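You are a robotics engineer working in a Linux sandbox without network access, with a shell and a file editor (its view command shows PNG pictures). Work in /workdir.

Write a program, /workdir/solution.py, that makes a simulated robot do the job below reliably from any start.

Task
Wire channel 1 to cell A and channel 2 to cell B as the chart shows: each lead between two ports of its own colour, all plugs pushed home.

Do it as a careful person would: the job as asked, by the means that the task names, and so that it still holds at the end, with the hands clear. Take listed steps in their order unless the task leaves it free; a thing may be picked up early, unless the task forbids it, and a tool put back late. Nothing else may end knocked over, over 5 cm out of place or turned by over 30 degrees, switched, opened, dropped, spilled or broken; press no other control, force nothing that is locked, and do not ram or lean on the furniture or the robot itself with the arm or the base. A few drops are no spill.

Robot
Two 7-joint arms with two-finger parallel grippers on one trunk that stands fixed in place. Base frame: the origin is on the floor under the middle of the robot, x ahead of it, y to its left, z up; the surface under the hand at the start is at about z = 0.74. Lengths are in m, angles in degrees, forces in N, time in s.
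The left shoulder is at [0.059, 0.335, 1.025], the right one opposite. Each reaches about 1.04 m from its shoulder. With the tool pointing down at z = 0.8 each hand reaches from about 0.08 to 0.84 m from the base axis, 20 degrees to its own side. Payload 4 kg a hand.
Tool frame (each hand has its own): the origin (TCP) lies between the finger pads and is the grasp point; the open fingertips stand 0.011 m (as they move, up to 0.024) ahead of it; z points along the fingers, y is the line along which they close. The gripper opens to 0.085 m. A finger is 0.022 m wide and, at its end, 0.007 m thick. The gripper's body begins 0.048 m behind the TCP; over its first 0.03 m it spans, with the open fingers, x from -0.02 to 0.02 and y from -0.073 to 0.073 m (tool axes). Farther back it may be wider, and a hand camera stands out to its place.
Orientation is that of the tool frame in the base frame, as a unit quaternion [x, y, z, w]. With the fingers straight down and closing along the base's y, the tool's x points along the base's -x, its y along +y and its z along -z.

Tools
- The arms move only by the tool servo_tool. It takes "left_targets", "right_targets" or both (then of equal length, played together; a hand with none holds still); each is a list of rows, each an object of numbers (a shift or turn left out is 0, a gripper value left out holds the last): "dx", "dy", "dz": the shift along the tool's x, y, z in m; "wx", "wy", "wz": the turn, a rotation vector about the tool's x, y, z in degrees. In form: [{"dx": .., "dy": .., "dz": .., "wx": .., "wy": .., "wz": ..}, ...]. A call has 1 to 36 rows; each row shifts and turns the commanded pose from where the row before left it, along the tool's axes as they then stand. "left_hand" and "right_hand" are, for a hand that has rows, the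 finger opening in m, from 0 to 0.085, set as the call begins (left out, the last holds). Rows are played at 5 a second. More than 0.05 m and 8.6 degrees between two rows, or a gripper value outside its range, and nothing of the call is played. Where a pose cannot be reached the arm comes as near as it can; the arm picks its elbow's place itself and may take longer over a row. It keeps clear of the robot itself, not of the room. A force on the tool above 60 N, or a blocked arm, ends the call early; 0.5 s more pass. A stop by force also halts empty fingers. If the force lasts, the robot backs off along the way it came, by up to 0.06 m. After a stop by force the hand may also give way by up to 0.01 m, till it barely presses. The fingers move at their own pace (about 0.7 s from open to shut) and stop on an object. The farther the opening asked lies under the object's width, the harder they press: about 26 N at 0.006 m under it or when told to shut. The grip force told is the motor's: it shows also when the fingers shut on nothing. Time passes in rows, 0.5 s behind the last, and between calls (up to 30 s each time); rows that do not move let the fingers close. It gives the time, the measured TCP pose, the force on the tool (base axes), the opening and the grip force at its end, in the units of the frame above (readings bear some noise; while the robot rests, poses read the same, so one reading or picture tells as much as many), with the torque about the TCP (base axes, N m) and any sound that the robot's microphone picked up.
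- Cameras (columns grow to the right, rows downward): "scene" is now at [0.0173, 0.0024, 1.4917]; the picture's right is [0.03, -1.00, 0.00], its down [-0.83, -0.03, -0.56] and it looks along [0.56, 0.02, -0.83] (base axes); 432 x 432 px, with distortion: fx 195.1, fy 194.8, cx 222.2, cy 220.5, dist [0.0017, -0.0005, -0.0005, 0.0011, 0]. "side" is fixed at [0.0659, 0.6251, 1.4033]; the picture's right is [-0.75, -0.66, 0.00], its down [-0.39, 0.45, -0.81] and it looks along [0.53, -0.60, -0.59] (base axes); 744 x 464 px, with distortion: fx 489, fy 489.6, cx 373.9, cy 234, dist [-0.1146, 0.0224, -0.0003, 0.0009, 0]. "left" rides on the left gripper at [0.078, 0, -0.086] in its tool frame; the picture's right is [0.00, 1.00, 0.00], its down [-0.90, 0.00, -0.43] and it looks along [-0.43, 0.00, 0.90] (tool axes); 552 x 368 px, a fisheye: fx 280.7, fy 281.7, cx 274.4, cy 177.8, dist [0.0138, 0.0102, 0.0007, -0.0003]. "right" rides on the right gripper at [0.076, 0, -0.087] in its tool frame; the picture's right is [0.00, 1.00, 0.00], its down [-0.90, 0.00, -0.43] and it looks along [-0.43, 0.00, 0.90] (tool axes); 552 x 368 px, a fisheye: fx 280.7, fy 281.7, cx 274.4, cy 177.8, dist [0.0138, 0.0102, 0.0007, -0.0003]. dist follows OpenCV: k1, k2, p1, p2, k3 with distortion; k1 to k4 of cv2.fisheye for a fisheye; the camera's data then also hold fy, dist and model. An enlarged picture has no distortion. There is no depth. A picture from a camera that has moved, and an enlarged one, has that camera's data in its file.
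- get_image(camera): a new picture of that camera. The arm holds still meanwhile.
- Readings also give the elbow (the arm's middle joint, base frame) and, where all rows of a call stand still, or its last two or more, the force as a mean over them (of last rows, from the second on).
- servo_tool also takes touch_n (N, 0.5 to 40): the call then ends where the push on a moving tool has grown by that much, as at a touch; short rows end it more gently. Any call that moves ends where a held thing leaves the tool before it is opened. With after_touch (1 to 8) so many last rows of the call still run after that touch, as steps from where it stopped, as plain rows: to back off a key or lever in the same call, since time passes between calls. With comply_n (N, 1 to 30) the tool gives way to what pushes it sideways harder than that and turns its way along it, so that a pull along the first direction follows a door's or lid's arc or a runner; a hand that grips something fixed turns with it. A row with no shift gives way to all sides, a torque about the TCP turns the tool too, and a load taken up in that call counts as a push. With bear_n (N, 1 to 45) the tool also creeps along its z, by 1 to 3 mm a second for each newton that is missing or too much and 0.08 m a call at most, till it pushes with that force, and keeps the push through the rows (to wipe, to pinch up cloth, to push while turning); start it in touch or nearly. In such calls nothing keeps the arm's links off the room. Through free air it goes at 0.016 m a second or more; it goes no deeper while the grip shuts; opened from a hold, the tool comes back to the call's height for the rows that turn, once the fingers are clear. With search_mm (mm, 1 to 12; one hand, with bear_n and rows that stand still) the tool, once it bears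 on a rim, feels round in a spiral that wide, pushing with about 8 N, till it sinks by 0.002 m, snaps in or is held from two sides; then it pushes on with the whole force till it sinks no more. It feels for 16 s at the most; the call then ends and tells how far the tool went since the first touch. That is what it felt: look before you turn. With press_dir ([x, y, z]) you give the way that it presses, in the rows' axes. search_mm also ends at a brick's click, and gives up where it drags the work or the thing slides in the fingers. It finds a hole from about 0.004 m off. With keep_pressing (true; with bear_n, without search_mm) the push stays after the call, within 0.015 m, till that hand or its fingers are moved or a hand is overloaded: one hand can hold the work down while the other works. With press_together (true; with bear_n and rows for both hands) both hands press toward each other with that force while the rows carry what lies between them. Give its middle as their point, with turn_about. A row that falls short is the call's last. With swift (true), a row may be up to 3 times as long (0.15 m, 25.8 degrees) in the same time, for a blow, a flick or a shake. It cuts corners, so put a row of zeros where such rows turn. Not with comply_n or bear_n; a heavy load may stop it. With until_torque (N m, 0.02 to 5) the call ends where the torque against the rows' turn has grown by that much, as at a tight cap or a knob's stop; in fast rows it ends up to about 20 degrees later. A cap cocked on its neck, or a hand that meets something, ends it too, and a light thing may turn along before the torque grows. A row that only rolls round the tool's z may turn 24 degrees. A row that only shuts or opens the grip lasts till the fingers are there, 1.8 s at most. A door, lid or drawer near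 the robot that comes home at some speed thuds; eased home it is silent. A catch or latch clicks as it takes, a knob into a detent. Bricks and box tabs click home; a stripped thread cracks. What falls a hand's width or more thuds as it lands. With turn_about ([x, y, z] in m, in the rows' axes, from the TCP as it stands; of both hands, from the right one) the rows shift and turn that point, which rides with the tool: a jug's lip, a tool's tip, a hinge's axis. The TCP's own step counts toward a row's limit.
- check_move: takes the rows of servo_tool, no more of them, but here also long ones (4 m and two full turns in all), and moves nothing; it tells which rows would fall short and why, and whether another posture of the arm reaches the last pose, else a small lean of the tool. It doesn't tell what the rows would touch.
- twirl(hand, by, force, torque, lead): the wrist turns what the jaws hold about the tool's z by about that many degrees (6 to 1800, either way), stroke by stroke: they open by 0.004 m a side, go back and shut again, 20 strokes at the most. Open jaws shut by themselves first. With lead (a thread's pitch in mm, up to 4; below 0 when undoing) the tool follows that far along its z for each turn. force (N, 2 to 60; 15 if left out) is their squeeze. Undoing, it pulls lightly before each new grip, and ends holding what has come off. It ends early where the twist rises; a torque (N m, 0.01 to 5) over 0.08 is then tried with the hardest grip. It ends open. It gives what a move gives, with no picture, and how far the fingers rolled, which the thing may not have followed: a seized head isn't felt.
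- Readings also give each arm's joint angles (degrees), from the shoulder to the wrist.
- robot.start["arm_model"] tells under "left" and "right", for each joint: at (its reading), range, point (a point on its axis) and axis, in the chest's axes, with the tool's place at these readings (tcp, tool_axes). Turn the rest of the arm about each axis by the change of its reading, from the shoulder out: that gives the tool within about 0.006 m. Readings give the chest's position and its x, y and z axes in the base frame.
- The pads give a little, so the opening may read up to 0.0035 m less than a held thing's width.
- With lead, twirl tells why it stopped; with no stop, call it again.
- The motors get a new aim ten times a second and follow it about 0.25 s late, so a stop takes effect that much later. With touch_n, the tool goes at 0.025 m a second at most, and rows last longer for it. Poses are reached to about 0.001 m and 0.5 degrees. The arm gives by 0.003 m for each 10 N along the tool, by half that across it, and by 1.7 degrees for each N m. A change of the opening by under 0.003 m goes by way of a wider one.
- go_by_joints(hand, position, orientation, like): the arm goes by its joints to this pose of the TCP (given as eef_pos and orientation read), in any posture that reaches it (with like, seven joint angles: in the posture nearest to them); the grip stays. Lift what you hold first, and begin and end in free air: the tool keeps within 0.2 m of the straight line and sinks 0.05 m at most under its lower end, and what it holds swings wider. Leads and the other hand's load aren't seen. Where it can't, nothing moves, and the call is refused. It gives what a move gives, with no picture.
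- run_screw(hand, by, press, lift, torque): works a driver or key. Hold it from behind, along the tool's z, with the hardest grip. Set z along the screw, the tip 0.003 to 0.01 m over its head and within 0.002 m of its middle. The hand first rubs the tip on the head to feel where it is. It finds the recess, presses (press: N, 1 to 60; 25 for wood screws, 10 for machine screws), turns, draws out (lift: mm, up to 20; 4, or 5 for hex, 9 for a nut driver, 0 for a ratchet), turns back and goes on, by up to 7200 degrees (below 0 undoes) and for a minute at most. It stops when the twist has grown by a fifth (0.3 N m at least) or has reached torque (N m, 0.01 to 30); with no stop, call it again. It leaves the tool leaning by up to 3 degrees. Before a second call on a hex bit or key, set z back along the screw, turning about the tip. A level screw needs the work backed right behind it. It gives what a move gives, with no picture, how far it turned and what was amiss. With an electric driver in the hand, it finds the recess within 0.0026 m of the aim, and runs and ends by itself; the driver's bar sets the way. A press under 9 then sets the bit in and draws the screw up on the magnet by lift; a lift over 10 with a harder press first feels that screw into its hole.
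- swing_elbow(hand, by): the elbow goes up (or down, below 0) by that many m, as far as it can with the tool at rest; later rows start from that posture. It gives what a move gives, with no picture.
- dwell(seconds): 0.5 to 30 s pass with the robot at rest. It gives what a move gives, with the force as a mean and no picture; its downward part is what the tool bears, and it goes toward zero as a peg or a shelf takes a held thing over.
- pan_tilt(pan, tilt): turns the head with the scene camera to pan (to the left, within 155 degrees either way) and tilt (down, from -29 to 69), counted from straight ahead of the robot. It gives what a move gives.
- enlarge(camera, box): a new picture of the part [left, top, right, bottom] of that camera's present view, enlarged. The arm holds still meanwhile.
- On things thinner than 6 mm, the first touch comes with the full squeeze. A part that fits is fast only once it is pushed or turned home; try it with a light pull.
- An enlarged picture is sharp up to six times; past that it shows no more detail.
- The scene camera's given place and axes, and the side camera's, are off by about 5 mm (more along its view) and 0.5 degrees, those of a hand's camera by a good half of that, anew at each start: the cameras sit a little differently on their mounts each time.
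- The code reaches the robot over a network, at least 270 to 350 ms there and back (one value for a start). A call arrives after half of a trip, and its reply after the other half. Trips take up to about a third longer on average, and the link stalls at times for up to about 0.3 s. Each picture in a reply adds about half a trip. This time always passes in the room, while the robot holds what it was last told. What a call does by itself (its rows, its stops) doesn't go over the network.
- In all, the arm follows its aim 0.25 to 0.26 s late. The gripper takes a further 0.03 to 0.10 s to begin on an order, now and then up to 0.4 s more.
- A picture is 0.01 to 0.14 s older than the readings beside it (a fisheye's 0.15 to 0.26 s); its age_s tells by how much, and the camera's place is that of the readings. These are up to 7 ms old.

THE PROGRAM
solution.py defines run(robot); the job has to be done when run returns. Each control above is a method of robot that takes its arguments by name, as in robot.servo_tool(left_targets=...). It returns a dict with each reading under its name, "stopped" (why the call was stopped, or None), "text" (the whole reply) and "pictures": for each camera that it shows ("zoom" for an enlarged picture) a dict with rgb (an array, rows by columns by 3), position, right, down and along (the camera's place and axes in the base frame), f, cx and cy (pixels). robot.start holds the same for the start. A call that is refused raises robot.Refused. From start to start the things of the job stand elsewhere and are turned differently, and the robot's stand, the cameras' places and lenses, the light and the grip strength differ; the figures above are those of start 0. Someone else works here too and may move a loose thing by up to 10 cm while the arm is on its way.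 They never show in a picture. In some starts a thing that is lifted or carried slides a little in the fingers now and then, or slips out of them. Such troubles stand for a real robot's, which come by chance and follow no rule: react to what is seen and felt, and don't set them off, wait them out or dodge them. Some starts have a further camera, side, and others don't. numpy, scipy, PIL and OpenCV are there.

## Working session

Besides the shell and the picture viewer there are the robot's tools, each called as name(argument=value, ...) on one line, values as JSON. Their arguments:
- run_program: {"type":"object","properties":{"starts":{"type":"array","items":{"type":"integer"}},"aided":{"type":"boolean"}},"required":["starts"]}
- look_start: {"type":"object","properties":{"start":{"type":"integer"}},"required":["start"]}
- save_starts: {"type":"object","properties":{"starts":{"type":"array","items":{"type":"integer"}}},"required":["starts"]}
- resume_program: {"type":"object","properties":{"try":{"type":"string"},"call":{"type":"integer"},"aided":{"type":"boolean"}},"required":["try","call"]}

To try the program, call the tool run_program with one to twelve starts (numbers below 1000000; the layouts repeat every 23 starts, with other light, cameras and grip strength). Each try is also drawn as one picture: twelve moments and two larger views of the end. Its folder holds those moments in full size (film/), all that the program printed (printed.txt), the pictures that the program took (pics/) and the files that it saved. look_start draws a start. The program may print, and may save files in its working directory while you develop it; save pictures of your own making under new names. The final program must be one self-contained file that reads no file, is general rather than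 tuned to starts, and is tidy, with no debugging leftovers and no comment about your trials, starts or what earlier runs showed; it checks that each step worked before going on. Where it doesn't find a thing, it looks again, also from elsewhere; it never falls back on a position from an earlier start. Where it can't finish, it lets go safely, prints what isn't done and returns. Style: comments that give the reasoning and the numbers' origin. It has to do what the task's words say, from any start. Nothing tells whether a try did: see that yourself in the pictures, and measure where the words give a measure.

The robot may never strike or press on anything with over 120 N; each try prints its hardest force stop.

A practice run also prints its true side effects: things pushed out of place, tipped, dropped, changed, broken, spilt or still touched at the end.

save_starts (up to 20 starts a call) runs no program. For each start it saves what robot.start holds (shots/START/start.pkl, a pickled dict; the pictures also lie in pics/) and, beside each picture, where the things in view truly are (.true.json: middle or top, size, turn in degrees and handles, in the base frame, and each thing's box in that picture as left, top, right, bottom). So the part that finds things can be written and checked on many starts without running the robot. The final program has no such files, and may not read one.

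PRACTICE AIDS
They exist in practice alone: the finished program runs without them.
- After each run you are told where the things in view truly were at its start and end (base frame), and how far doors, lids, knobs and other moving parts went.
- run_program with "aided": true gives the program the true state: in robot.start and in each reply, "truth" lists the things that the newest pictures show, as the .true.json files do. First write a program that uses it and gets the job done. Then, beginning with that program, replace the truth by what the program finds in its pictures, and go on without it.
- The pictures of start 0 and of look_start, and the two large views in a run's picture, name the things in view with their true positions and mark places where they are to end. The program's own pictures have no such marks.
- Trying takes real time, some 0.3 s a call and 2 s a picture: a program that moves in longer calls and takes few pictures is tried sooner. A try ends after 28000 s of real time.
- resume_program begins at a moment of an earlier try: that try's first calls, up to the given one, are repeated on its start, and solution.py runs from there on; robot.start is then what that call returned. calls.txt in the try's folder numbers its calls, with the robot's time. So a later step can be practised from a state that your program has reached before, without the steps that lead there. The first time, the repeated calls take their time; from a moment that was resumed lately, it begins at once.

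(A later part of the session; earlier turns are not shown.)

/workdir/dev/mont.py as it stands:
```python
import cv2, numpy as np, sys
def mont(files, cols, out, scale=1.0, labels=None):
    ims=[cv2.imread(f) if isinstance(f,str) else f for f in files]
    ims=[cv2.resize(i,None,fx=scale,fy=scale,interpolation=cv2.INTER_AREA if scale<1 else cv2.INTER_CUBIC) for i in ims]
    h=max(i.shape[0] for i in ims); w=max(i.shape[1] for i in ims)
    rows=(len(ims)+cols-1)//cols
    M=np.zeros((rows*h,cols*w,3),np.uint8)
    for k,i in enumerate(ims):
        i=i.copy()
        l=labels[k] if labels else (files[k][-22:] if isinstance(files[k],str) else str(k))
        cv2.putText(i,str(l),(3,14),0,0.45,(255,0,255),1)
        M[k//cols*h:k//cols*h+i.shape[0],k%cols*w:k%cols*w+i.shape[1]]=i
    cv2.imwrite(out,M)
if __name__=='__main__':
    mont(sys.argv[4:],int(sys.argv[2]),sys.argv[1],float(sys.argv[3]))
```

```bash
cd /workdir && sed -n 1,420p solution.py
```

```text
"""Wires channel 1 to cell A and channel 2 to cell B with six banana patch leads.

The chart joins WE to WE (red), RE to RE (green) and CE to CE (yellow). Seen from the robot the
ports stand in one row: cell A, channel 1, channel 2, cell B. The left hand serves the left six
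ports and the right hand the right six; where one cannot reach, the other steps in.

The program measures the ports, and with them how each hand camera sits on its mount. Then, for
every plug, it surveys the table anew in stereo, follows the cables to see which plugs belong
together, chooses a plug and a free grasp, and feels the plug into its port until it snaps home.
Plugs that are hard to grasp, or that a finished lead would bury, are first laid elsewhere. After
any setback, such as a slip or a lead that has moved, the hand lets go and the next survey decides
afresh. The job ends when a survey shows every lead between its two ports and a close look shows
every plug right up to its port.

Lengths are in metres, angles in degrees, forces in newtons.
"""
import itertools
from collections import Counter
from dataclasses import dataclass, replace

import cv2
import numpy as np
from scipy.ndimage import median_filter
from scipy.optimize import least_squares
from scipy.spatial.transform import Rotation

HANDS = ("left", "right")
SIDE = {"left": 1, "right": -1}
UP = np.array([0.0, 0.0, 1.0])

# The equipment, measured in close pictures.
TABLE_Z = 0.74
BENCH_DEPTH = 0.30
PORT_Z = TABLE_Z + 0.045
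BOX_TOP_Z = TABLE_Z + 0.097
CELL_TOP_Z = TABLE_Z + 0.135
RING_RADIUS = 0.009
PORT_PITCH = 0.042
# Middles of the four port triples, to the left of the row's middle; only a guide for finding them.
TRIPLE_OFFSETS = np.array([0.2325, 0.0755, -0.0755, -0.2325])
PLUG_WIDTH = 0.012
BODY_LENGTH = 0.030
PIN_LENGTH = 0.018
SLEEVE_LENGTH = 0.010
CABLE_RADIUS = 0.0018
CABLE_LENGTH = 0.345
LYING_Z = TABLE_Z + PLUG_WIDTH / 2
# From the middle of a plug's body to the tip of its pin, and back to where its cable starts.
TIP_AHEAD = BODY_LENGTH / 2 + PIN_LENGTH
TAIL_BEHIND = BODY_LENGTH / 2 + SLEEVE_LENGTH

# After white balance: hue, its tolerance, and the saturation of a pixel that the colour half
# covers on the pale bench. Brass pins count as yellow.
HUES = {"red": (1, 17, 0.30), "green": (145, 30, 0.18), "yellow": (45, 13, 0.32)}
COLOURS = tuple(HUES)

# The hand: nominal camera place in the tool frame, its lean from the tool's z, and how far the
# nearly shut fingertips stand ahead of the TCP.
CAMERA_IN_TOOL = np.array([0.077, 0.0, -0.0866])
CAMERA_LEAN = 25.5
FINGER_AHEAD = 0.024
FINGER_WIDTH = 0.022
WIDE_OPEN = 0.085

# Parts of a hand camera's picture. Enlarged pictures are sharper and free of distortion.
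WIDE_BOX = [96, 0, 456, 240]
GRIP_BOX = [211, 160, 341, 290]
PORT_BOX = [219, 18, 329, 128]


def unit(vector):
    return vector / np.linalg.norm(vector, axis=-1, keepdims=True)


def rot(axis, degrees):
    return Rotation.from_euler(axis, degrees, degrees=True).as_matrix()


def heading(yaw):
    return np.array([np.cos(np.radians(yaw)), np.sin(np.radians(yaw)), 0.0])


def yaw_of(direction):
    return float(np.degrees(np.arctan2(direction[1], direction[0])))


def wrap(degrees):
    return (degrees + 180) % 360 - 180


def tool_axes(yaw, tilt):
    """The tool pointing down, leant by `tilt` so that the fingers point a little toward `yaw`."""
    return rot("z", yaw) @ rot("y", 180 - tilt)


def camera_pose(place, axes):
    """The tool pose that puts the hand camera at `place`."""
    return place - axes @ CAMERA_IN_TOOL, axes


class GiveUp(Exception):
    """The job cannot go on; the message says why."""


# ------------------------------------------------------------------------------------ pictures

class View:
    """An enlarged picture of a hand camera: pinhole geometry and colour classes."""

    def __init__(self, picture, white, mount):
        rgb = np.asarray(picture["rgb"], np.float32)
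        self.focal = float(picture["f"])
        self.centre = np.array([picture["cx"], picture["cy"]], float)
        self.told_origin = np.array(picture["position"], float)
        told = np.array([picture["right"], picture["down"], picture["along"]], float).T
        self.told_axes = Rotation.from_matrix(told).as_matrix()
        self.remount(mount)

        if white is None:
            # The bench is the brightest grey thing in a wide picture, so it shows the colour cast.
            darkest = rgb.min(axis=2)
            white = np.median(rgb[darkest >= np.percentile(darkest, 80)], axis=0)
        self.white = white
        balanced = cv2.GaussianBlur(rgb, (0, 0), 0.6) / white
        hue, saturation, self.value = cv2.split(cv2.cvtColor(balanced, cv2.COLOR_RGB2HSV))
        self.chroma = saturation * self.value
        # Dark pixels have a noisy hue, so a colour also needs some chroma.
        lit = np.clip((self.chroma - 0.04) / 0.04, 0, 1)
        self.cover = {colour: lit * (np.abs(wrap(hue - middle)) < spread) * np.clip(saturation / half - 0.5, 0, 1)
                      for colour, (middle, spread, half) in HUES.items()}

    def remount(self, mount):
        """Corrects the told pose by a shift and a rotation vector, both in the camera's axes."""
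        self.origin = self.told_origin + self.told_axes @ mount[:3]
        self.axes = self.told_axes @ Rotation.from_rotvec(mount[3:]).as_matrix()

    def project(self, points):
        local = (points - self.origin) @ self.axes
        return local[..., :2] / np.maximum(local[..., 2:], 1e-3) * self.focal + self.centre

    def scale(self, points):
        """Pixels per metre at points."""
        return self.focal / np.maximum((points - self.origin) @ self.axes[:, 2], 1e-3)

    def ray(self, pixel):
        return unit(self.axes @ np.append((pixel - self.centre) / self.focal, 1.0))

    def at_port_height(self, pixel):
        ray = self.ray(pixel)
        return self.origin + ray * (PORT_Z - self.origin[2]) / ray[2]

    def shows(self, point, margin=0):
        pixel = self.project(point)
        return bool(np.all(pixel > margin) and np.all(pixel < np.array(self.value.shape[::-1]) - margin))

    def rectify(self, image, corner, right, down, size):
        """Resamples `image` on the world grid corner + column * right + row * down."""
        lens = np.array([[self.focal, 0, self.centre[0]], [0, self.focal, self.centre[1]], [0, 0, 1]])
        homography = lens @ self.axes.T @ np.column_stack([right, down, corner - self.origin])
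        return cv2.warpPerspective(image, homography, size, flags=cv2.INTER_LINEAR | cv2.WARP_INVERSE_MAP)


# -------------------------------------------------------------------------------------- motion

def rows_along(pose, waypoints, counts):
    """Servo rows that lead from `pose` through the waypoints, each leg in `count` equal rows."""
    place, axes = pose
    rows = []
    for (goal, goal_axes), count in zip(waypoints, counts):
        shift = (goal - place) / count
        turn = Rotation.from_matrix(axes.T @ goal_axes).as_rotvec(degrees=True) / count
        for _ in range(count):
            values = np.concatenate([axes.T @ shift, turn])
            rows.append(dict(zip(("dx", "dy", "dz", "wx", "wy", "wz"), map(float, values))))
            axes = axes @ Rotation.from_rotvec(turn, degrees=True).as_matrix()
        place = goal
    return rows


def row_counts(pose, waypoints, step):
    """Rows needed for each leg; 7 degrees a row stays under the servo's limit of 8.6."""
    counts = []
    for (place, axes), (goal, goal_axes) in zip([pose] + waypoints, waypoints):
        angle = np.degrees(Rotation.from_matrix(axes.T @ goal_axes).magnitude())
        counts.append(int(max(1, np.ceil(np.linalg.norm(goal - place) / step), np.ceil(angle / 7))))
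    return counts


class Rig:
    """The robot's hands and their cameras."""

    STILL = {"dx": 0.0}
    MOST_ROWS = 36

    def __init__(self, robot):
        self.robot = robot
        self.reading = robot.start
        self.white = dict.fromkeys(HANDS)
        self.mount = {hand: np.zeros(6) for hand in HANDS}

    def pose(self, hand):
        return (np.array(self.reading[hand + "_eef_pos"]),
                Rotation.from_quat(self.reading[hand + "_orientation"]).as_matrix())

    def force(self, hand):
        return np.array(self.reading[hand + "_wrist_force"])

    def opening(self, hand):
        return self.reading[hand + "_gripper_width"]

    def servo(self, rows, **options):
        """Plays rows ({hand: rows}), in several calls if need be. False if it was stopped."""
        for first in range(0, len(next(iter(rows.values()))), self.MOST_ROWS):
            targets = {hand + "_targets": part[first:first + self.MOST_ROWS] for hand, part in rows.items()}
            self.reading = self.robot.servo_tool(**targets, **options)
            if self.reading["stopped"]:
                return False
        return True

    def move(self, paths, step=0.04, grip=None, rest=1, **options):
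        """Leads hands through waypoints ({hand: [(place, axes), ...]}, of equal number) together."""
        counts = np.max([row_counts(self.pose(hand), path, step) for hand, path in paths.items()], axis=0)
        rows = {hand: rows_along(self.pose(hand), path, counts) + [self.STILL] * rest
                for hand, path in paths.items()}
        if grip is not None:
            options.update({hand + "_hand": grip for hand in paths})
        return self.servo(rows, **options)

    def settle(self, hand, goal, within):
        """Joint friction leaves a move up to 2 mm short; small extra moves take that out."""
        for _ in range(3):
            if np.linalg.norm(self.pose(hand)[0] - goal[0]) > within:
                self.move({hand: [goal]})

    def grip(self, hand, opening):
        self.servo({hand: [self.STILL]}, **{hand + "_hand": opening})

    def look(self, hand, box):
        picture = self.robot.enlarge(camera=hand, box=box)["pictures"]["zoom"]
        view = View(picture, self.white[hand], self.mount[hand])
        self.white[hand] = view.white
        return view


# --------------------------------------------------------------------------------------- ports

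@dataclass(eq=False)
class Port:
    name: str
    hand: str
    colour: str
    place: np.ndarray
    inward: np.ndarray


@dataclass
class Row:
    """The line of the ports: its middle and the direction into the boxes."""
    middle: np.ndarray
    yaw: float

    def at(self, before, left, z):
        """The point that lies `before` the boxes' faces and `left` of the row's middle."""
        place = self.middle - before * heading(self.yaw) + left * heading(self.yaw + 90)
        return np.array([place[0], place[1], z])

    def before(self, points):
        return (self.middle - points) @ heading(self.yaw)

    def left(self, points):
        return (points - self.middle) @ heading(self.yaw + 90)

    def rest_pose(self, hand):
        """High up and out to the hand's own side, clear of the other hand's work."""
        return self.at(0.18, 0.42 * SIDE[hand], TABLE_Z + 0.29), tool_axes(self.yaw, 0)


def triple(middle, yaw):
    """The three ports about a middle one, from left to right."""
    return middle + np.outer([PORT_PITCH, 0, -PORT_PITCH], heading(yaw + 90))


def ring_blobs(view):
    """Places at port height of coloured blobs that have a ring's size and a dark surround."""
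    places = []
    for colour in COLOURS:
        count, labels, stats, centres = cv2.connectedComponentsWithStats(np.uint8(view.cover[colour] > 0.5))
        for label in range(1, count):
            left, top, wide, high, area = stats[label]
            if view.ray(centres[label])[2] > -0.15:
                continue
            place = view.at_port_height(centres[label])
            across = 2 * RING_RADIUS * view.scale(place)
            around = np.s_[max(top - 4, 0):top + high + 4, max(left - 4, 0):left + wide + 4]
            if (0.65 * across < max(wide, high) < 1.6 * across and area > 0.2 * across ** 2
                    and np.median(view.value[around][labels[around] != label]) < 0.6):
                places.append(place)
    return places


def fit_row(blobs):
    """The row of twelve ports that explains most blobs, and about how many ports it meets."""
    offsets = np.add.outer(TRIPLE_OFFSETS, [PORT_PITCH, 0, -PORT_PITCH]).ravel()
    best = (None, 0.0)
    for first, second in itertools.combinations(blobs, 2):
        span = first - second
        if np.linalg.norm(span) < 0.15 or abs(span[0]) > abs(span[1]):
            continue
        left = unit(span) * np.sign(span[1])
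        for offset in offsets:
            ports = first + np.outer(offsets - offset, left)
            miss = np.linalg.norm(ports[:, None] - np.array(blobs), axis=2).min(axis=1)
            met = np.maximum(0, 1 - (miss / 0.018) ** 2).sum()
            if met > best[1]:
                best = (Row(ports.mean(axis=0), yaw_of(left) - 90), met)
    return best


def find_row(rig):
    """Looks ahead with both hands, then from other places, until the row is plain."""
    blobs = []
    for ahead, aside, tilt in ((0.50, 0.17, 25), (0.56, 0.25, 22), (0.44, 0.15, 12), (0.50, 0.36, 25)):
        rig.move({hand: [(np.array([ahead, aside * SIDE[hand], TABLE_Z + 0.30]), tool_axes(0, tilt))]
                  for hand in HANDS}, grip=WIDE_OPEN, rest=2)
        for hand in HANDS:
            blobs += ring_blobs(rig.look(hand, WIDE_BOX))
        row, met = fit_row(blobs)
        # Half the row, shifted onto the other half, meets up to nine ports; so ask for more.
        if met > 9.5:
            return row
    raise GiveUp("the row of ports was not found")


def ring_in(view, guess, yaw):
    """Colour and pixel of the ring near `guess`, from its outline on the box's face, or None."""
    reach, grain = 0.022, 0.0004
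    size = int(2 * reach / grain)
    right, down = grain * heading(yaw - 90), -grain * UP
    corner = guess - size / 2 * (right + down)
    chroma = view.rectify(view.chroma, corner, right, down, (size, size))
    for colour in COLOURS:
        mask = view.rectify(view.cover[colour], corner, right, down, (size, size)) > 0.5
        if mask.sum() * grain ** 2 < RING_RADIUS ** 2:
            continue
        # Reflections on the glossy face have the rings' hues but are much dimmer.
        mask &= chroma > 0.55 * np.percentile(chroma[mask], 75)
        for outline in cv2.findContours(np.uint8(mask), cv2.RETR_EXTERNAL, cv2.CHAIN_APPROX_NONE)[0]:
            if len(outline) < 60:
                continue
            (column, line), diameters, _ = cv2.fitEllipse(outline)
            radii = np.array(diameters) * grain / 2
            fill = cv2.contourArea(outline) * grain ** 2 / (np.pi * radii.prod())
            if np.abs(radii - RING_RADIUS).max() < 0.0013 and abs(fill - 1) < 0.03:
                return colour, view.project(corner + column * right + line * down)
    return None


def adjust(views, middles, yaw):
    """Fits the camera's mounting error and two port triples to the rings seen in `views`.

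    Returns the mounting error, the triples' middles, the row's yaw, the colours seen at each of
    the six ports and the mean miss in pixels.
    """
    guesses = np.concatenate([triple(middle, yaw) for middle in middles])
    seen = [(view, index, *ring) for view in views for index, guess in enumerate(guesses)
            if (ring := ring_in(view, guess, yaw))]

    def misses(x):
        for view in views:
            view.remount(x[:6])
        ports = np.concatenate([triple(np.append(xy, PORT_Z), x[10]) for xy in x[6:10].reshape(2, 2)])
        # The mount is told to about 3 mm and 0.3 degrees, a ring found to about 0.2 pixels.
        return np.concatenate([view.project(ports[index]) - pixel for view, index, _, pixel in seen]
                              + [0.2 * x[:3] / 0.003, 0.2 * x[3:6] / 0.005])

    fit = least_squares(misses, np.concatenate([np.zeros(6), middles[:, :2].ravel(), [yaw]]),
                        x_scale=[0.001] * 10 + [0.1], loss="soft_l1", f_scale=0.4)
    colours = [[colour for _, at, colour, _ in seen if at == index] for index in range(6)]
    middles = np.column_stack([fit.x[6:10].reshape(2, 2), [PORT_Z] * 2])
    return fit.x[:6], middles, fit.x[10], colours, np.abs(misses(fit.x)).mean()


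def measure_ports(rig, row, hand):
    """Finds the hand's six ports and calibrates its camera on them.

    The told camera pose is several millimetres off, more than a pin has room in its hole. That
    error turns with the hand while the ports stay put, so views from several sides separate them.
    """
    names = ("cell A", "channel 1") if hand == "left" else ("channel 2", "cell B")
    offsets = TRIPLE_OFFSETS[:2] if hand == "left" else TRIPLE_OFFSETS[2:]
    middles, yaw = np.array([row.at(0, offset, PORT_Z) for offset in offsets]), row.yaw
    other = HANDS[hand == "left"]
    # Turn of the hand, its tilt, and the camera's elevation and distance as seen from the ports.
    stands = [(0, 10, 58, 0.27), (-28, 25, 44, 0.24), (0, 42, 28, 0.22), (28, 25, 44, 0.24),
              (14, 35, 36, 0.22), (-14, 18, 50, 0.23), (-18, 38, 32, 0.23)]
    views = []
    for turn, tilt, elevation, distance in stands:
        back = UP * np.sin(np.radians(elevation)) - heading(yaw + turn) * np.cos(np.radians(elevation))
        stand = camera_pose(middles.mean(axis=0) + distance * back, tool_axes(yaw + turn, tilt))
        rig.move({hand: [stand], other: [row.rest_pose(other)]}, rest=2)
        views.append(rig.look(hand, WIDE_BOX))
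        if len(views) < 4:
            continue
        # The second pass looks for the rings again where the first one put them.
        for _ in range(2):
            rig.mount[hand], middles, yaw, seen, miss = adjust(views, middles, yaw)
        colours = [max(COLOURS, key=votes.count) for votes in seen]
        if (miss < 0.4 and sum(map(len, seen)) >= 18 and all(seen)
                and set(colours[:3]) == set(colours[3:]) == set(COLOURS)):
            places = np.concatenate([triple(middle, yaw) for middle in middles])
            return [Port(f"{colour} port of {names[index // 3]}", hand, colour, place, heading(yaw))
                    for index, (colour, place) in enumerate(zip(colours, places))]
    raise GiveUp(f"the ports of {names[0]} and {names[1]} could not be measured")


def find_ports(rig):
    row = find_row(rig)
    ports = [port for hand in HANDS for port in measure_ports(rig, row, hand)]
    middle = np.mean([port.place for port in ports], axis=0)
    return Row(middle, yaw_of(ports[0].place - ports[-1].place) - 90), ports
```

run_program(starts=[20700,20702,20704,20706,20708,20710,20712,20714,20716,20718,20719,20721])

```text
start 20700: the program ran to its end; ended at 1191 s after 601 calls; force stops 0; side effects: none; picture: runs/022_start20700/film.png
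truly, at the start (base frame, m): red patch lead middle [0.456, -0.055, 0.745]; red banana plug middle [0.536, 0.013, 0.746], turned -64.0 degrees; red banana plug middle [0.56, -0.005, 0.746], turned -57.0 degrees; green patch lead middle [0.45, 0.352, 0.743]; green banana plug middle [0.562, 0.341, 0.746], turned -107.0 degrees; green banana plug middle [0.55, 0.301, 0.746], turned -107.0 degrees; yellow patch lead middle [0.459, -0.068, 0.743]; yellow banana plug middle [0.581, -0.082, 0.746], turned -100.0 degrees; yellow banana plug middle [0.547, -0.117, 0.746], turned -99.0 degrees; red patch lead middle [0.395, 0.22, 0.743]; red banana plug middle [0.509, 0.228, 0.746], turned -97.0 degrees; red banana plug middle [0.501, 0.186, 0.746], turned -95.0 degrees; green patch lead middle [0.385, -0.179, 0.743]; green banana plug middle [0.498, -0.174, 0.746], turned -99.0 degrees; green banana plug middle [0.492, -0.215, 0.746], turned -99.0 degrees; yellow patch lead middle [0.465, 0.161, 0.743]
truly, at the end (base frame, m): red patch lead middle [0.53, -0.11, 0.769]; red banana plug middle [0.608, 0.012, 0.785], turned -89.0 degrees; red banana plug middle [0.608, -0.229, 0.785], turned -91.0 degrees; green patch lead middle [0.504, 0.187, 0.767]; green banana plug middle [0.608, 0.235, 0.785], turned -90.0 degrees; green banana plug middle [0.608, 0.12, 0.785], turned -90.0 degrees; yellow patch lead middle [0.507, -0.112, 0.763]; yellow banana plug middle [0.608, -0.072, 0.785], turned -90.0 degrees; yellow banana plug middle [0.608, -0.187, 0.785], turned -90.0 degrees; red patch lead middle [0.503, 0.22, 0.764]; red banana plug middle [0.608, 0.277, 0.785], turned -90.0 degrees; red banana plug middle [0.608, 0.162, 0.785], turned -90.0 degrees; green patch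 lead middle [0.51, -0.109, 0.77]; green banana plug middle [0.608, -0.03, 0.785], turned -89.0 degrees; green banana plug middle [0.608, -0.145, 0.785], turned -90.0 degrees; yellow patch lead middle [0.52, 0.198, 0.772]
Trying again, as the fingers hold something else than the plug.
Trying again, as the fingers hold something else than the plug.
Trying again, as another cable runs between the fingers.
Trying again, as another cable runs between the fingers.
Trying again, as another cable runs between the fingers.
Trying again, as another cable runs between the fingers.
Trying again, as another cable runs between the fingers.
Trying again, as another cable runs between the fingers.
All twelve plugs are home.

start 20702: the program ran to its end; ended at 843 s after 415 calls; force stops 0; side effects: none; picture: runs/022_start20702/film.png
truly, at the start (base frame, m): red patch lead middle [0.507, -0.082, 0.743]; red banana plug middle [0.613, -0.036, 0.746], turned -75.0 degrees; red banana plug middle [0.615, -0.072, 0.746], turned -75.0 degrees; green patch lead middle [0.518, 0.185, 0.744]; green banana plug middle [0.596, 0.257, 0.746], turned -66.0 degrees; green banana plug middle [0.631, 0.224, 0.746], turned -60.0 degrees; yellow patch lead middle [0.537, -0.137, 0.744]; yellow banana plug middle [0.647, -0.132, 0.746], turned -97.0 degrees; yellow banana plug middle [0.645, -0.173, 0.746], turned -97.0 degrees; red patch lead middle [0.514, 0.146, 0.743]; red banana plug middle [0.629, 0.158, 0.746], turned -89.0 degrees; red banana plug middle [0.621, 0.134, 0.746], turned -88.0 degrees; green patch lead middle [0.547, -0.27, 0.743]; green banana plug middle [0.659, -0.274, 0.746], turned -103.0 degrees; green banana plug middle [0.649, -0.315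, 0.746], turned -103.0 degrees; yellow patch lead middle [0.537, -0.004, 0.743]
truly, at the end (base frame, m): red patch lead middle [0.622, -0.154, 0.768]; red banana plug middle [0.708, -0.038, 0.785], turned -90.0 degrees; red banana plug middle [0.708, -0.278, 0.785], turned -91.0 degrees; green patch lead middle [0.602, 0.128, 0.767]; green banana plug middle [0.708, 0.185, 0.785], turned -90.0 degrees; green banana plug middle [0.708, 0.07, 0.785], turned -90.0 degrees; yellow patch lead middle [0.604, -0.176, 0.763]; yellow banana plug middle [0.709, -0.122, 0.785], turned -90.0 degrees; yellow banana plug middle [0.708, -0.237, 0.785], turned -90.0 degrees; red patch lead middle [0.603, 0.17, 0.763]; red banana plug middle [0.708, 0.227, 0.785], turned -90.0 degrees; red banana plug middle [0.708, 0.112, 0.785], turned -90.0 degrees; green patch lead middle [0.603, -0.137, 0.766]; green banana plug middle [0.708, -0.08, 0.785], turned -90.0 degrees; green banana plug middle [0.709, -0.195, 0.785], turned -90.0 degrees; yellow patch lead middle [0.621, 0.149, 0.771]
All twelve plugs are home.

start 20704: the program ran to its end; ended at 831 s after 427 calls; force stops 0; side effects: none; picture: runs/022_start20704/film.png
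truly, at the start (base frame, m): red patch lead middle [0.471, -0.009, 0.743]; red banana plug middle [0.582, 0.003, 0.746], turned -94.0 degrees; red banana plug middle [0.581, -0.035, 0.746], turned -97.0 degrees; green patch lead middle [0.463, 0.316, 0.743]; green banana plug middle [0.575, 0.306, 0.746], turned -106.0 degrees; green banana plug middle [0.564, 0.265, 0.746], turned -106.0 degrees; yellow patch lead middle [0.494, -0.069, 0.743]; yellow banana plug middle [0.609, -0.07, 0.746], turned -95.0 degrees; yellow banana plug middle [0.597, -0.088, 0.746], turned -88.0 degrees; red patch lead middle [0.456, 0.121, 0.743]; red banana plug middle [0.533, 0.203, 0.746], turned -54.0 degrees; red banana plug middle [0.558, 0.169, 0.746], turned -54.0 degrees; green patch lead middle [0.527, -0.142, 0.743]; green banana plug middle [0.633, -0.17, 0.746], turned -115.0 degrees; green banana plug middle [0.62, -0.21, 0.746], turned -117.0 degrees; yellow patch lead middle [0.481, 0.059, 0.743]
truly, at the end (base frame, m): red patch lead middle [0.57, -0.108, 0.772]; red banana plug middle [0.658, 0.012, 0.785], turned -90.0 degrees; red banana plug middle [0.658, -0.229, 0.785], turned -90.0 degrees; green patch lead middle [0.555, 0.187, 0.766]; green banana plug middle [0.658, 0.235, 0.785], turned -90.0 degrees; green banana plug middle [0.658, 0.12, 0.785], turned -90.0 degrees; yellow patch lead middle [0.554, -0.119, 0.764]; yellow banana plug middle [0.658, -0.072, 0.785], turned -90.0 degrees; yellow banana plug middle [0.658, -0.187, 0.785], turned -90.0 degrees; red patch lead middle [0.554, 0.21, 0.764]; red banana plug middle [0.658, 0.277, 0.785], turned -90.0 degrees; red banana plug middle [0.658, 0.162, 0.785], turned -90.0 degrees; green patch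 lead middle [0.555, -0.102, 0.765]; green banana plug middle [0.658, -0.03, 0.785], turned -90.0 degrees; green banana plug middle [0.658, -0.145, 0.785], turned -90.0 degrees; yellow patch lead middle [0.575, 0.191, 0.768]
All twelve plugs are home.

start 20706: the program ran to its end; ended at 1083 s after 522 calls; force stops 0; side effects: none; picture: runs/022_start20706/film.png
truly, at the start (base frame, m): red patch lead middle [0.535, 0.02, 0.743]; red banana plug middle [0.647, 0.023, 0.746], turned -99.0 degrees; red banana plug middle [0.641, -0.018, 0.746], turned -99.0 degrees; green patch lead middle [0.519, 0.237, 0.743]; green banana plug middle [0.621, 0.283, 0.746], turned -76.0 degrees; green banana plug middle [0.631, 0.243, 0.746], turned -76.0 degrees; yellow patch lead middle [0.503, -0.088, 0.743]; yellow banana plug middle [0.613, -0.066, 0.746], turned -89.0 degrees; yellow banana plug middle [0.613, -0.108, 0.746], turned -89.0 degrees; red patch lead middle [0.444, 0.106, 0.742]; red banana plug middle [0.555, 0.129, 0.746], turned -88.0 degrees; red banana plug middle [0.555, 0.087, 0.746], turned -89.0 degrees; green patch lead middle [0.502, -0.227, 0.743]; green banana plug middle [0.607, -0.184, 0.746], turned -79.0 degrees; green banana plug middle [0.615, -0.225, 0.746], turned -79.0 degrees; yellow patch lead middle [0.565, 0.131, 0.743]
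truly, at the end (base frame, m): red patch lead middle [0.619, -0.107, 0.773]; red banana plug middle [0.708, 0.012, 0.785], turned -90.0 degrees; red banana plug middle [0.708, -0.229, 0.785], turned -91.0 degrees; green patch lead middle [0.605, 0.187, 0.762]; green banana plug middle [0.708, 0.235, 0.785], turned -90.0 degrees; green banana plug middle [0.708, 0.12, 0.785], turned -89.0 degrees; yellow patch lead middle [0.607, -0.107, 0.773]; yellow banana plug middle [0.708, -0.072, 0.785], turned -90.0 degrees; yellow banana plug middle [0.708, -0.187, 0.785], turned -90.0 degrees; red patch lead middle [0.609, 0.204, 0.766]; red banana plug middle [0.708, 0.277, 0.785], turned -90.0 degrees; red banana plug middle [0.708, 0.162, 0.785], turned -90.0 degrees; green patch lead middle [0.604, -0.097, 0.767]; green banana plug middle [0.708, -0.03, 0.785], turned -90.0 degrees; green banana plug middle [0.708, -0.145, 0.785], turned -90.0 degrees; yellow patch lead middle [0.622, 0.198, 0.769]
Trying again, as the fingers met something on the way in.
Trying again, as the plug slipped out on the way.
Trying again, as the fingers met something on the way in.
All twelve plugs are home.

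start 20708: the program ran to its end; ended at 965 s after 463 calls; force stops 0; side effects: none; picture: runs/022_start20708/film.png
truly, at the start (base frame, m): red patch lead middle [0.495, -0.061, 0.743]; red banana plug middle [0.603, -0.029, 0.746], turned -85.0 degrees; red banana plug middle [0.607, -0.071, 0.746], turned -85.0 degrees; green patch lead middle [0.432, 0.151, 0.742]; green banana plug middle [0.54, 0.179, 0.746], turned -87.0 degrees; green banana plug middle [0.544, 0.137, 0.746], turned -86.0 degrees; yellow patch lead middle [0.545, -0.15, 0.743]; yellow banana plug middle [0.655, -0.123, 0.746], turned -87.0 degrees; yellow banana plug middle [0.657, -0.165, 0.746], turned -87.0 degrees; red patch lead middle [0.562, 0.188, 0.743]; red banana plug middle [0.67, 0.219, 0.746], turned -85.0 degrees; red banana plug middle [0.674, 0.178, 0.746], turned -85.0 degrees; green patch lead middle [0.557, -0.311, 0.743]; green banana plug middle [0.648, -0.243, 0.746], turned -64.0 degrees; green banana plug middle [0.666, -0.281, 0.746], turned -64.0 degrees; yellow patch lead middle [0.564, 0.117, 0.743]
truly, at the end (base frame, m): red patch lead middle [0.623, -0.152, 0.772]; red banana plug middle [0.708, -0.038, 0.785], turned -90.0 degrees; red banana plug middle [0.708, -0.279, 0.785], turned -90.0 degrees; green patch lead middle [0.604, 0.133, 0.766]; green banana plug middle [0.708, 0.185, 0.785], turned -90.0 degrees; green banana plug middle [0.708, 0.07, 0.785], turned -90.0 degrees; yellow patch lead middle [0.603, -0.177, 0.763]; yellow banana plug middle [0.708, -0.122, 0.785], turned -90.0 degrees; yellow banana plug middle [0.708, -0.237, 0.785], turned -90.0 degrees; red patch lead middle [0.604, 0.164, 0.762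]; red banana plug middle [0.708, 0.227, 0.785], turned -90.0 degrees; red banana plug middle [0.708, 0.112, 0.785], turned -90.0 degrees; green patch lead middle [0.602, -0.136, 0.768]; green banana plug middle [0.709, -0.08, 0.785], turned -90.0 degrees; green banana plug middle [0.709, -0.195, 0.785], turned -90.0 degrees; yellow patch lead middle [0.622, 0.147, 0.77]
Trying again, as another cable runs between the fingers.
All twelve plugs are home.

start 20710: the program ran to its end; ended at 978 s after 494 calls; force stops 0; side effects: none; picture: runs/022_start20710/film.png
truly, at the start (base frame, m): red patch lead middle [0.484, 0.029, 0.743]; red banana plug middle [0.582, 0.084, 0.746], turned -71.0 degrees; red banana plug middle [0.596, 0.044, 0.746], turned -71.0 degrees; green patch lead middle [0.515, 0.379, 0.743]; green banana plug middle [0.626, 0.4, 0.746], turned -90.0 degrees; green banana plug middle [0.626, 0.358, 0.746], turned -90.0 degrees; yellow patch lead middle [0.482, -0.062, 0.743]; yellow banana plug middle [0.59, -0.033, 0.746], turned -86.0 degrees; yellow banana plug middle [0.593, -0.075, 0.746], turned -86.0 degrees; red patch lead middle [0.458, 0.238, 0.744]; red banana plug middle [0.565, 0.273, 0.746], turned -82.0 degrees; red banana plug middle [0.57, 0.23, 0.746], turned -84.0 degrees; green patch lead middle [0.431, -0.148, 0.743]; green banana plug middle [0.539, -0.115, 0.746], turned -84.0 degrees; green banana plug middle [0.543, -0.157, 0.746], turned -84.0 degrees; yellow patch lead middle [0.519, 0.202, 0.743]
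truly, at the end (base frame, m): red patch lead middle [0.57, -0.059, 0.773]; red banana plug middle [0.658, 0.062, 0.785], turned -90.0 degrees; red banana plug middle [0.658, -0.179, 0.785], turned -90.0 degrees; green patch lead middle [0.552, 0.229, 0.765]; green banana plug middle [0.658, 0.285, 0.785], turned -90.0 degrees; green banana plug middle [0.658, 0.17, 0.785], turned -90.0 degrees; yellow patch lead middle [0.554, -0.07, 0.764]; yellow banana plug middle [0.658, -0.022, 0.785], turned -90.0 degrees; yellow banana plug middle [0.658, -0.137, 0.785], turned -90.0 degrees; red patch lead middle [0.553, 0.271, 0.763]; red banana plug middle [0.658, 0.327, 0.785], turned -90.0 degrees; red banana plug middle [0.658, 0.212, 0.785], turned -90.0 degrees; green patch lead middle [0.556, -0.054, 0.765]; green banana plug middle [0.658, 0.02, 0.785], turned -90.0 degrees; green banana plug middle [0.658, -0.095, 0.785], turned -90.0 degrees; yellow patch lead middle [0.571, 0.248, 0.771]
All twelve plugs are home.

start 20712: the program ran to its end; ended at 1081 s after 520 calls; force stops 0; side effects: none; picture: runs/022_start20712/film.png
truly, at the start (base frame, m): red patch lead middle [0.49, -0.082, 0.744]; red banana plug middle [0.589, -0.027, 0.746], turned -70.0 degrees; red banana plug middle [0.6, -0.065, 0.746], turned -72.0 degrees; green patch lead middle [0.462, 0.261, 0.743]; green banana plug middle [0.575, 0.263, 0.746], turned -100.0 degrees; green banana plug middle [0.568, 0.222, 0.746], turned -100.0 degrees; yellow patch lead middle [0.52, -0.136, 0.744]; yellow banana plug middle [0.629, -0.126, 0.746], turned -95.0 degrees; yellow banana plug middle [0.632, -0.161, 0.746], turned -96.0 degrees; red patch lead middle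 [0.447, 0.148, 0.743]; red banana plug middle [0.56, 0.146, 0.746], turned -101.0 degrees; red banana plug middle [0.551, 0.105, 0.746], turned -101.0 degrees; green patch lead middle [0.479, -0.221, 0.743]; green banana plug middle [0.588, -0.248, 0.746], turned -115.0 degrees; green banana plug middle [0.571, -0.286, 0.746], turned -115.0 degrees; yellow patch lead middle [0.531, 0.087, 0.742]
truly, at the end (base frame, m): red patch lead middle [0.572, -0.156, 0.768]; red banana plug middle [0.658, -0.038, 0.785], turned -90.0 degrees; red banana plug middle [0.658, -0.278, 0.785], turned -91.0 degrees; green patch lead middle [0.555, 0.137, 0.765]; green banana plug middle [0.658, 0.185, 0.785], turned -89.0 degrees; green banana plug middle [0.658, 0.07, 0.785], turned -90.0 degrees; yellow patch lead middle [0.556, -0.171, 0.772]; yellow banana plug middle [0.658, -0.122, 0.785], turned -114.0 degrees; yellow banana plug middle [0.658, -0.237, 0.785], turned -98.0 degrees; red patch lead middle [0.554, 0.159, 0.764]; red banana plug middle [0.658, 0.227, 0.785], turned -90.0 degrees; red banana plug middle [0.658, 0.112, 0.785], turned -90.0 degrees; green patch lead middle [0.55, -0.14, 0.776]; green banana plug middle [0.658, -0.08, 0.785], turned -90.0 degrees; green banana plug middle [0.658, -0.195, 0.785], turned -90.0 degrees; yellow patch lead middle [0.576, 0.142, 0.77]
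Trying again, as the plug lies the other way round.
Trying again, as the lead is caught.
All twelve plugs are home.

start 20714: the program ran to its end; ended at 993 s after 478 calls; force stops 0; side effects: none; picture: runs/022_start20714/film.png
truly, at the start (base frame, m): red patch lead middle [0.445, -0.193, 0.743]; red banana plug middle [0.538, -0.129, 0.746], turned -66.0 degrees; red banana plug middle [0.555, -0.167, 0.746], turned -66.0 degrees; green patch lead middle [0.435, 0.192, 0.743]; green banana plug middle [0.546, 0.176, 0.746], turned -109.0 degrees; green banana plug middle [0.532, 0.136, 0.746], turned -109.0 degrees; yellow patch lead middle [0.395, -0.269, 0.743]; yellow banana plug middle [0.494, -0.216, 0.746], turned -73.0 degrees; yellow banana plug middle [0.507, -0.256, 0.746], turned -73.0 degrees; red patch lead middle [0.458, 0.115, 0.743]; red banana plug middle [0.564, 0.077, 0.746], turned -121.0 degrees; red banana plug middle [0.543, 0.041, 0.746], turned -121.0 degrees; green patch lead middle [0.465, -0.323, 0.743]; green banana plug middle [0.578, -0.313, 0.746], turned -96.0 degrees; green banana plug middle [0.573, -0.355, 0.746], turned -96.0 degrees; yellow patch lead middle [0.473, -0.103, 0.743]
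truly, at the end (base frame, m): red patch lead middle [0.523, -0.264, 0.766]; red banana plug middle [0.608, -0.138, 0.785], turned -89.0 degrees; red banana plug middle [0.608, -0.379, 0.785], turned -90.0 degrees; green patch lead middle [0.504, 0.024, 0.765]; green banana plug middle [0.608, 0.085, 0.785], turned -90.0 degrees; green banana plug middle [0.608, -0.03, 0.785], turned -90.0 degrees; yellow patch lead middle [0.504, -0.283, 0.764]; yellow banana plug middle [0.608, -0.222, 0.785], turned -90.0 degrees; yellow banana plug middle [0.608, -0.337, 0.785], turned -90.0 degrees; red patch lead middle [0.503, 0.071, 0.763]; red banana plug middle [0.608, 0.127, 0.785], turned -90.0 degrees; red banana plug middle [0.608, 0.012, 0.785], turned -90.0 degrees; green patch lead middle [0.51, -0.255, 0.768]; green banana plug middle [0.608, -0.18, 0.785], turned -90.0 degrees; green banana plug middle [0.608, -0.295, 0.785], turned -90.0 degrees; yellow patch lead middle [0.521, 0.046, 0.77]
All twelve plugs are home.

start 20716: the program ran to its end; ended at 868 s after 414 calls; force stops 0; side effects: none; picture: runs/022_start20716/film.png
truly, at the start (base frame, m): red patch lead middle [0.504, -0.13, 0.743]; red banana plug middle [0.6, -0.071, 0.746], turned -69.0 degrees; red banana plug middle [0.615, -0.11, 0.746], turned -69.0 degrees; green patch lead middle [0.544, 0.185, 0.743]; green banana plug middle [0.653, 0.215, 0.746], turned -85.0 degrees; green banana plug middle [0.656, 0.174, 0.746], turned -85.0 degrees; yellow patch lead middle [0.547, -0.21, 0.743]; yellow banana plug middle [0.657, -0.189, 0.746], turned -90.0 degrees; yellow banana plug middle [0.657, -0.231, 0.746], turned -90.0 degrees; red patch lead middle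 [0.573, 0.059, 0.744]; red banana plug middle [0.661, 0.125, 0.746], turned -68.0 degrees; red banana plug middle [0.683, 0.089, 0.746], turned -66.0 degrees; green patch lead middle [0.505, -0.362, 0.743]; green banana plug middle [0.592, -0.292, 0.746], turned -62.0 degrees; green banana plug middle [0.612, -0.329, 0.746], turned -62.0 degrees; yellow patch lead middle [0.577, 0.024, 0.743]
truly, at the end (base frame, m): red patch lead middle [0.621, -0.209, 0.77]; red banana plug middle [0.708, -0.088, 0.785], turned -90.0 degrees; red banana plug middle [0.708, -0.329, 0.785], turned -90.0 degrees; green patch lead middle [0.606, 0.088, 0.767]; green banana plug middle [0.708, 0.135, 0.785], turned -90.0 degrees; green banana plug middle [0.708, 0.02, 0.785], turned -90.0 degrees; yellow patch lead middle [0.606, -0.216, 0.764]; yellow banana plug middle [0.708, -0.172, 0.785], turned -90.0 degrees; yellow banana plug middle [0.709, -0.287, 0.785], turned -90.0 degrees; red patch lead middle [0.604, 0.113, 0.762]; red banana plug middle [0.708, 0.177, 0.785], turned -90.0 degrees; red banana plug middle [0.708, 0.062, 0.785], turned -90.0 degrees; green patch lead middle [0.605, -0.2, 0.768]; green banana plug middle [0.708, -0.13, 0.785], turned -90.0 degrees; green banana plug middle [0.708, -0.245, 0.785], turned -90.0 degrees; yellow patch lead middle [0.624, 0.092, 0.771]
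Trying again, as the fingers met something on the way in.
All twelve plugs are home.

start 20718: the program ran to its end; ended at 1091 s after 532 calls; force stops 0; side effects: none; picture: runs/022_start20718/film.png
truly, at the start (base frame, m): red patch lead middle [0.574, -0.002, 0.743]; red banana plug middle [0.658, 0.074, 0.746], turned -57.0 degrees; red banana plug middle [0.679, 0.038, 0.746], turned -60.0 degrees; green patch lead middle [0.525, 0.274, 0.743]; green banana plug middle [0.612, 0.345, 0.746], turned -62.0 degrees; green banana plug middle [0.633, 0.308, 0.746], turned -62.0 degrees; yellow patch lead middle [0.53, -0.082, 0.746]; yellow banana plug middle [0.618, -0.01, 0.748], turned -64.0 degrees; yellow banana plug middle [0.643, -0.062, 0.746], turned -68.0 degrees; red patch lead middle [0.49, 0.227, 0.743]; red banana plug middle [0.598, 0.26, 0.746], turned -82.0 degrees; red banana plug middle [0.603, 0.218, 0.746], turned -83.0 degrees; green patch lead middle [0.586, -0.099, 0.743]; green banana plug middle [0.691, -0.14, 0.746], turned -122.0 degrees; green banana plug middle [0.669, -0.175, 0.746], turned -122.0 degrees; yellow patch lead middle [0.579, 0.185, 0.743]
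truly, at the end (base frame, m): red patch lead middle [0.622, -0.051, 0.781]; red banana plug middle [0.708, 0.062, 0.785], turned -90.0 degrees; red banana plug middle [0.708, -0.179, 0.785], turned -91.0 degrees; green patch lead middle [0.606, 0.247, 0.765]; green banana plug middle [0.708, 0.285, 0.785], turned -90.0 degrees; green banana plug middle [0.708, 0.17, 0.785], turned -90.0 degrees; yellow patch lead middle [0.62, -0.052, 0.769]; yellow banana plug middle [0.708, -0.022, 0.785], turned -90.0 degrees; yellow banana plug middle [0.708, -0.137, 0.785], turned -90.0 degrees; red patch lead middle [0.603, 0.265, 0.766]; red banana plug middle [0.708, 0.327, 0.785], turned -90.0 degrees; red banana plug middle [0.708, 0.212, 0.785], turned -90.0 degrees; green patch lead middle [0.602, -0.043, 0.769]; green banana plug middle [0.708, 0.02, 0.785], turned -90.0 degrees; green banana plug middle [0.708, -0.095, 0.785], turned -90.0 degrees; yellow patch lead middle [0.622, 0.248, 0.768]
Trying again, as the fingers did not close on the plug alone.
All twelve plugs are home.

start 20719: the program ran to its end; ended at 1137 s after 551 calls; force stops 0; side effects: none; picture: runs/022_start20719/film.png
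truly, at the start (base frame, m): red patch lead middle [0.438, 0.082, 0.743]; red banana plug middle [0.559, 0.059, 0.746], turned -107.0 degrees; red banana plug middle [0.516, 0.017, 0.746], turned -109.0 degrees; green patch lead middle [0.457, 0.344, 0.743]; green banana plug middle [0.563, 0.384, 0.746], turned -80.0 degrees; green banana plug middle [0.57, 0.343, 0.746], turned -80.0 degrees; yellow patch lead middle [0.525, -0.03, 0.743]; yellow banana plug middle [0.636, -0.013, 0.746], turned -92.0 degrees; yellow banana plug middle [0.635, -0.055, 0.746], turned -92.0 degrees; red patch lead middle [0.452, 0.179, 0.744]; red banana plug middle [0.542, 0.251, 0.746], turned -60.0 degrees; red banana plug middle [0.556, 0.212, 0.746], turned -62.0 degrees; green patch lead middle [0.483, -0.217, 0.743]; green banana plug middle [0.575, -0.151, 0.746], turned -65.0 degrees; green banana plug middle [0.592, -0.189, 0.746], turned -65.0 degrees; yellow patch lead middle [0.441, 0.117, 0.744]
truly, at the end (base frame, m): red patch lead middle [0.575, -0.044, 0.775]; red banana plug middle [0.658, 0.062, 0.785], turned -90.0 degrees; red banana plug middle [0.658, -0.179, 0.785], turned -91.0 degrees; green patch lead middle [0.587, 0.274, 0.784]; green banana plug middle [0.658, 0.285, 0.785], turned -90.0 degrees; green banana plug middle [0.658, 0.17, 0.785], turned -90.0 degrees; yellow patch lead middle [0.553, -0.079, 0.764]; yellow banana plug middle [0.658, -0.022, 0.785], turned -90.0 degrees; yellow banana plug middle [0.658, -0.137, 0.785], turned -90.0 degrees; red patch lead middle [0.553, 0.274, 0.766]; red banana plug middle [0.658, 0.327, 0.785], turned -90.0 degrees; red banana plug middle [0.658, 0.212, 0.785], turned -90.0 degrees; green patch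 lead middle [0.553, -0.037, 0.764]; green banana plug middle [0.658, 0.02, 0.785], turned -90.0 degrees; green banana plug middle [0.658, -0.095, 0.785], turned -90.0 degrees; yellow patch lead middle [0.572, 0.248, 0.77]
All twelve plugs are home.

start 20721: the program ran to its end; ended at 928 s after 437 calls; force stops 0; side effects: none; picture: runs/022_start20721/film.png
truly, at the start (base frame, m): red patch lead middle [0.494, 0.046, 0.746]; red banana plug middle [0.604, 0.02, 0.746], turned -114.0 degrees; red banana plug middle [0.584, -0.023, 0.746], turned -116.0 degrees; green patch lead middle [0.517, 0.272, 0.743]; green banana plug middle [0.614, 0.329, 0.746], turned -71.0 degrees; green banana plug middle [0.628, 0.29, 0.746], turned -71.0 degrees; yellow patch lead middle [0.531, -0.106, 0.743]; yellow banana plug middle [0.642, -0.089, 0.746], turned -90.0 degrees; yellow banana plug middle [0.642, -0.131, 0.746], turned -90.0 degrees; red patch lead middle [0.518, 0.179, 0.743]; red banana plug middle [0.628, 0.205, 0.746], turned -88.0 degrees; red banana plug middle [0.63, 0.163, 0.746], turned -88.0 degrees; green patch lead middle [0.426, -0.221, 0.743]; green banana plug middle [0.51, -0.145, 0.746], turned -59.0 degrees; green banana plug middle [0.532, -0.181, 0.746], turned -59.0 degrees; yellow patch lead middle [0.533, 0.061, 0.743]
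truly, at the end (base frame, m): red patch lead middle [0.598, -0.079, 0.782]; red banana plug middle [0.658, 0.013, 0.785], turned -92.0 degrees; red banana plug middle [0.658, -0.229, 0.785], turned -91.0 degrees; green patch lead middle [0.555, 0.192, 0.766]; green banana plug middle [0.658, 0.235, 0.785], turned -90.0 degrees; green banana plug middle [0.658, 0.12, 0.785], turned -90.0 degrees; yellow patch lead middle [0.553, -0.128, 0.764]; yellow banana plug middle [0.658, -0.072, 0.785], turned -90.0 degrees; yellow banana plug middle [0.658, -0.187, 0.785], turned -90.0 degrees; red patch lead middle [0.554, 0.208, 0.764]; red banana plug middle [0.658, 0.277, 0.785], turned -90.0 degrees; red banana plug middle [0.658, 0.162, 0.785], turned -90.0 degrees; green patch lead middle [0.553, -0.082, 0.765]; green banana plug middle [0.658, -0.03, 0.785], turned -90.0 degrees; green banana plug middle [0.658, -0.145, 0.785], turned -90.0 degrees; yellow patch lead middle [0.609, 0.163, 0.787]
All twelve plugs are home.
```

```bash
cd /workdir/dev && cat t33.py; python3 t33.py ../runs/022_start20712; ls ../runs/022_start20712 ../runs/022_start20712/film
```

```text
import sys,glob,cv2
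from mont import mont
d=sys.argv[1]
fs=sorted(glob.glob(d+'/pics/*_zoom.png'),key=lambda f:int(f.split('/')[-1].split('_')[0]))[-12:]
mont([cv2.imread(f) for f in fs],4,'m.png',0.6)
../runs/022_start20712:
calls.txt
film
film.png
pics
printed.txt
solution.py

../runs/022_start20712/film:
00_0s.png
01_39s.png
02_67s.png
03_114s.png
04_161s.png
05_240s.png
06_311s.png
07_446s.png
08_569s.png
09_796s.png
10_934s.png
11_1081s.png
```

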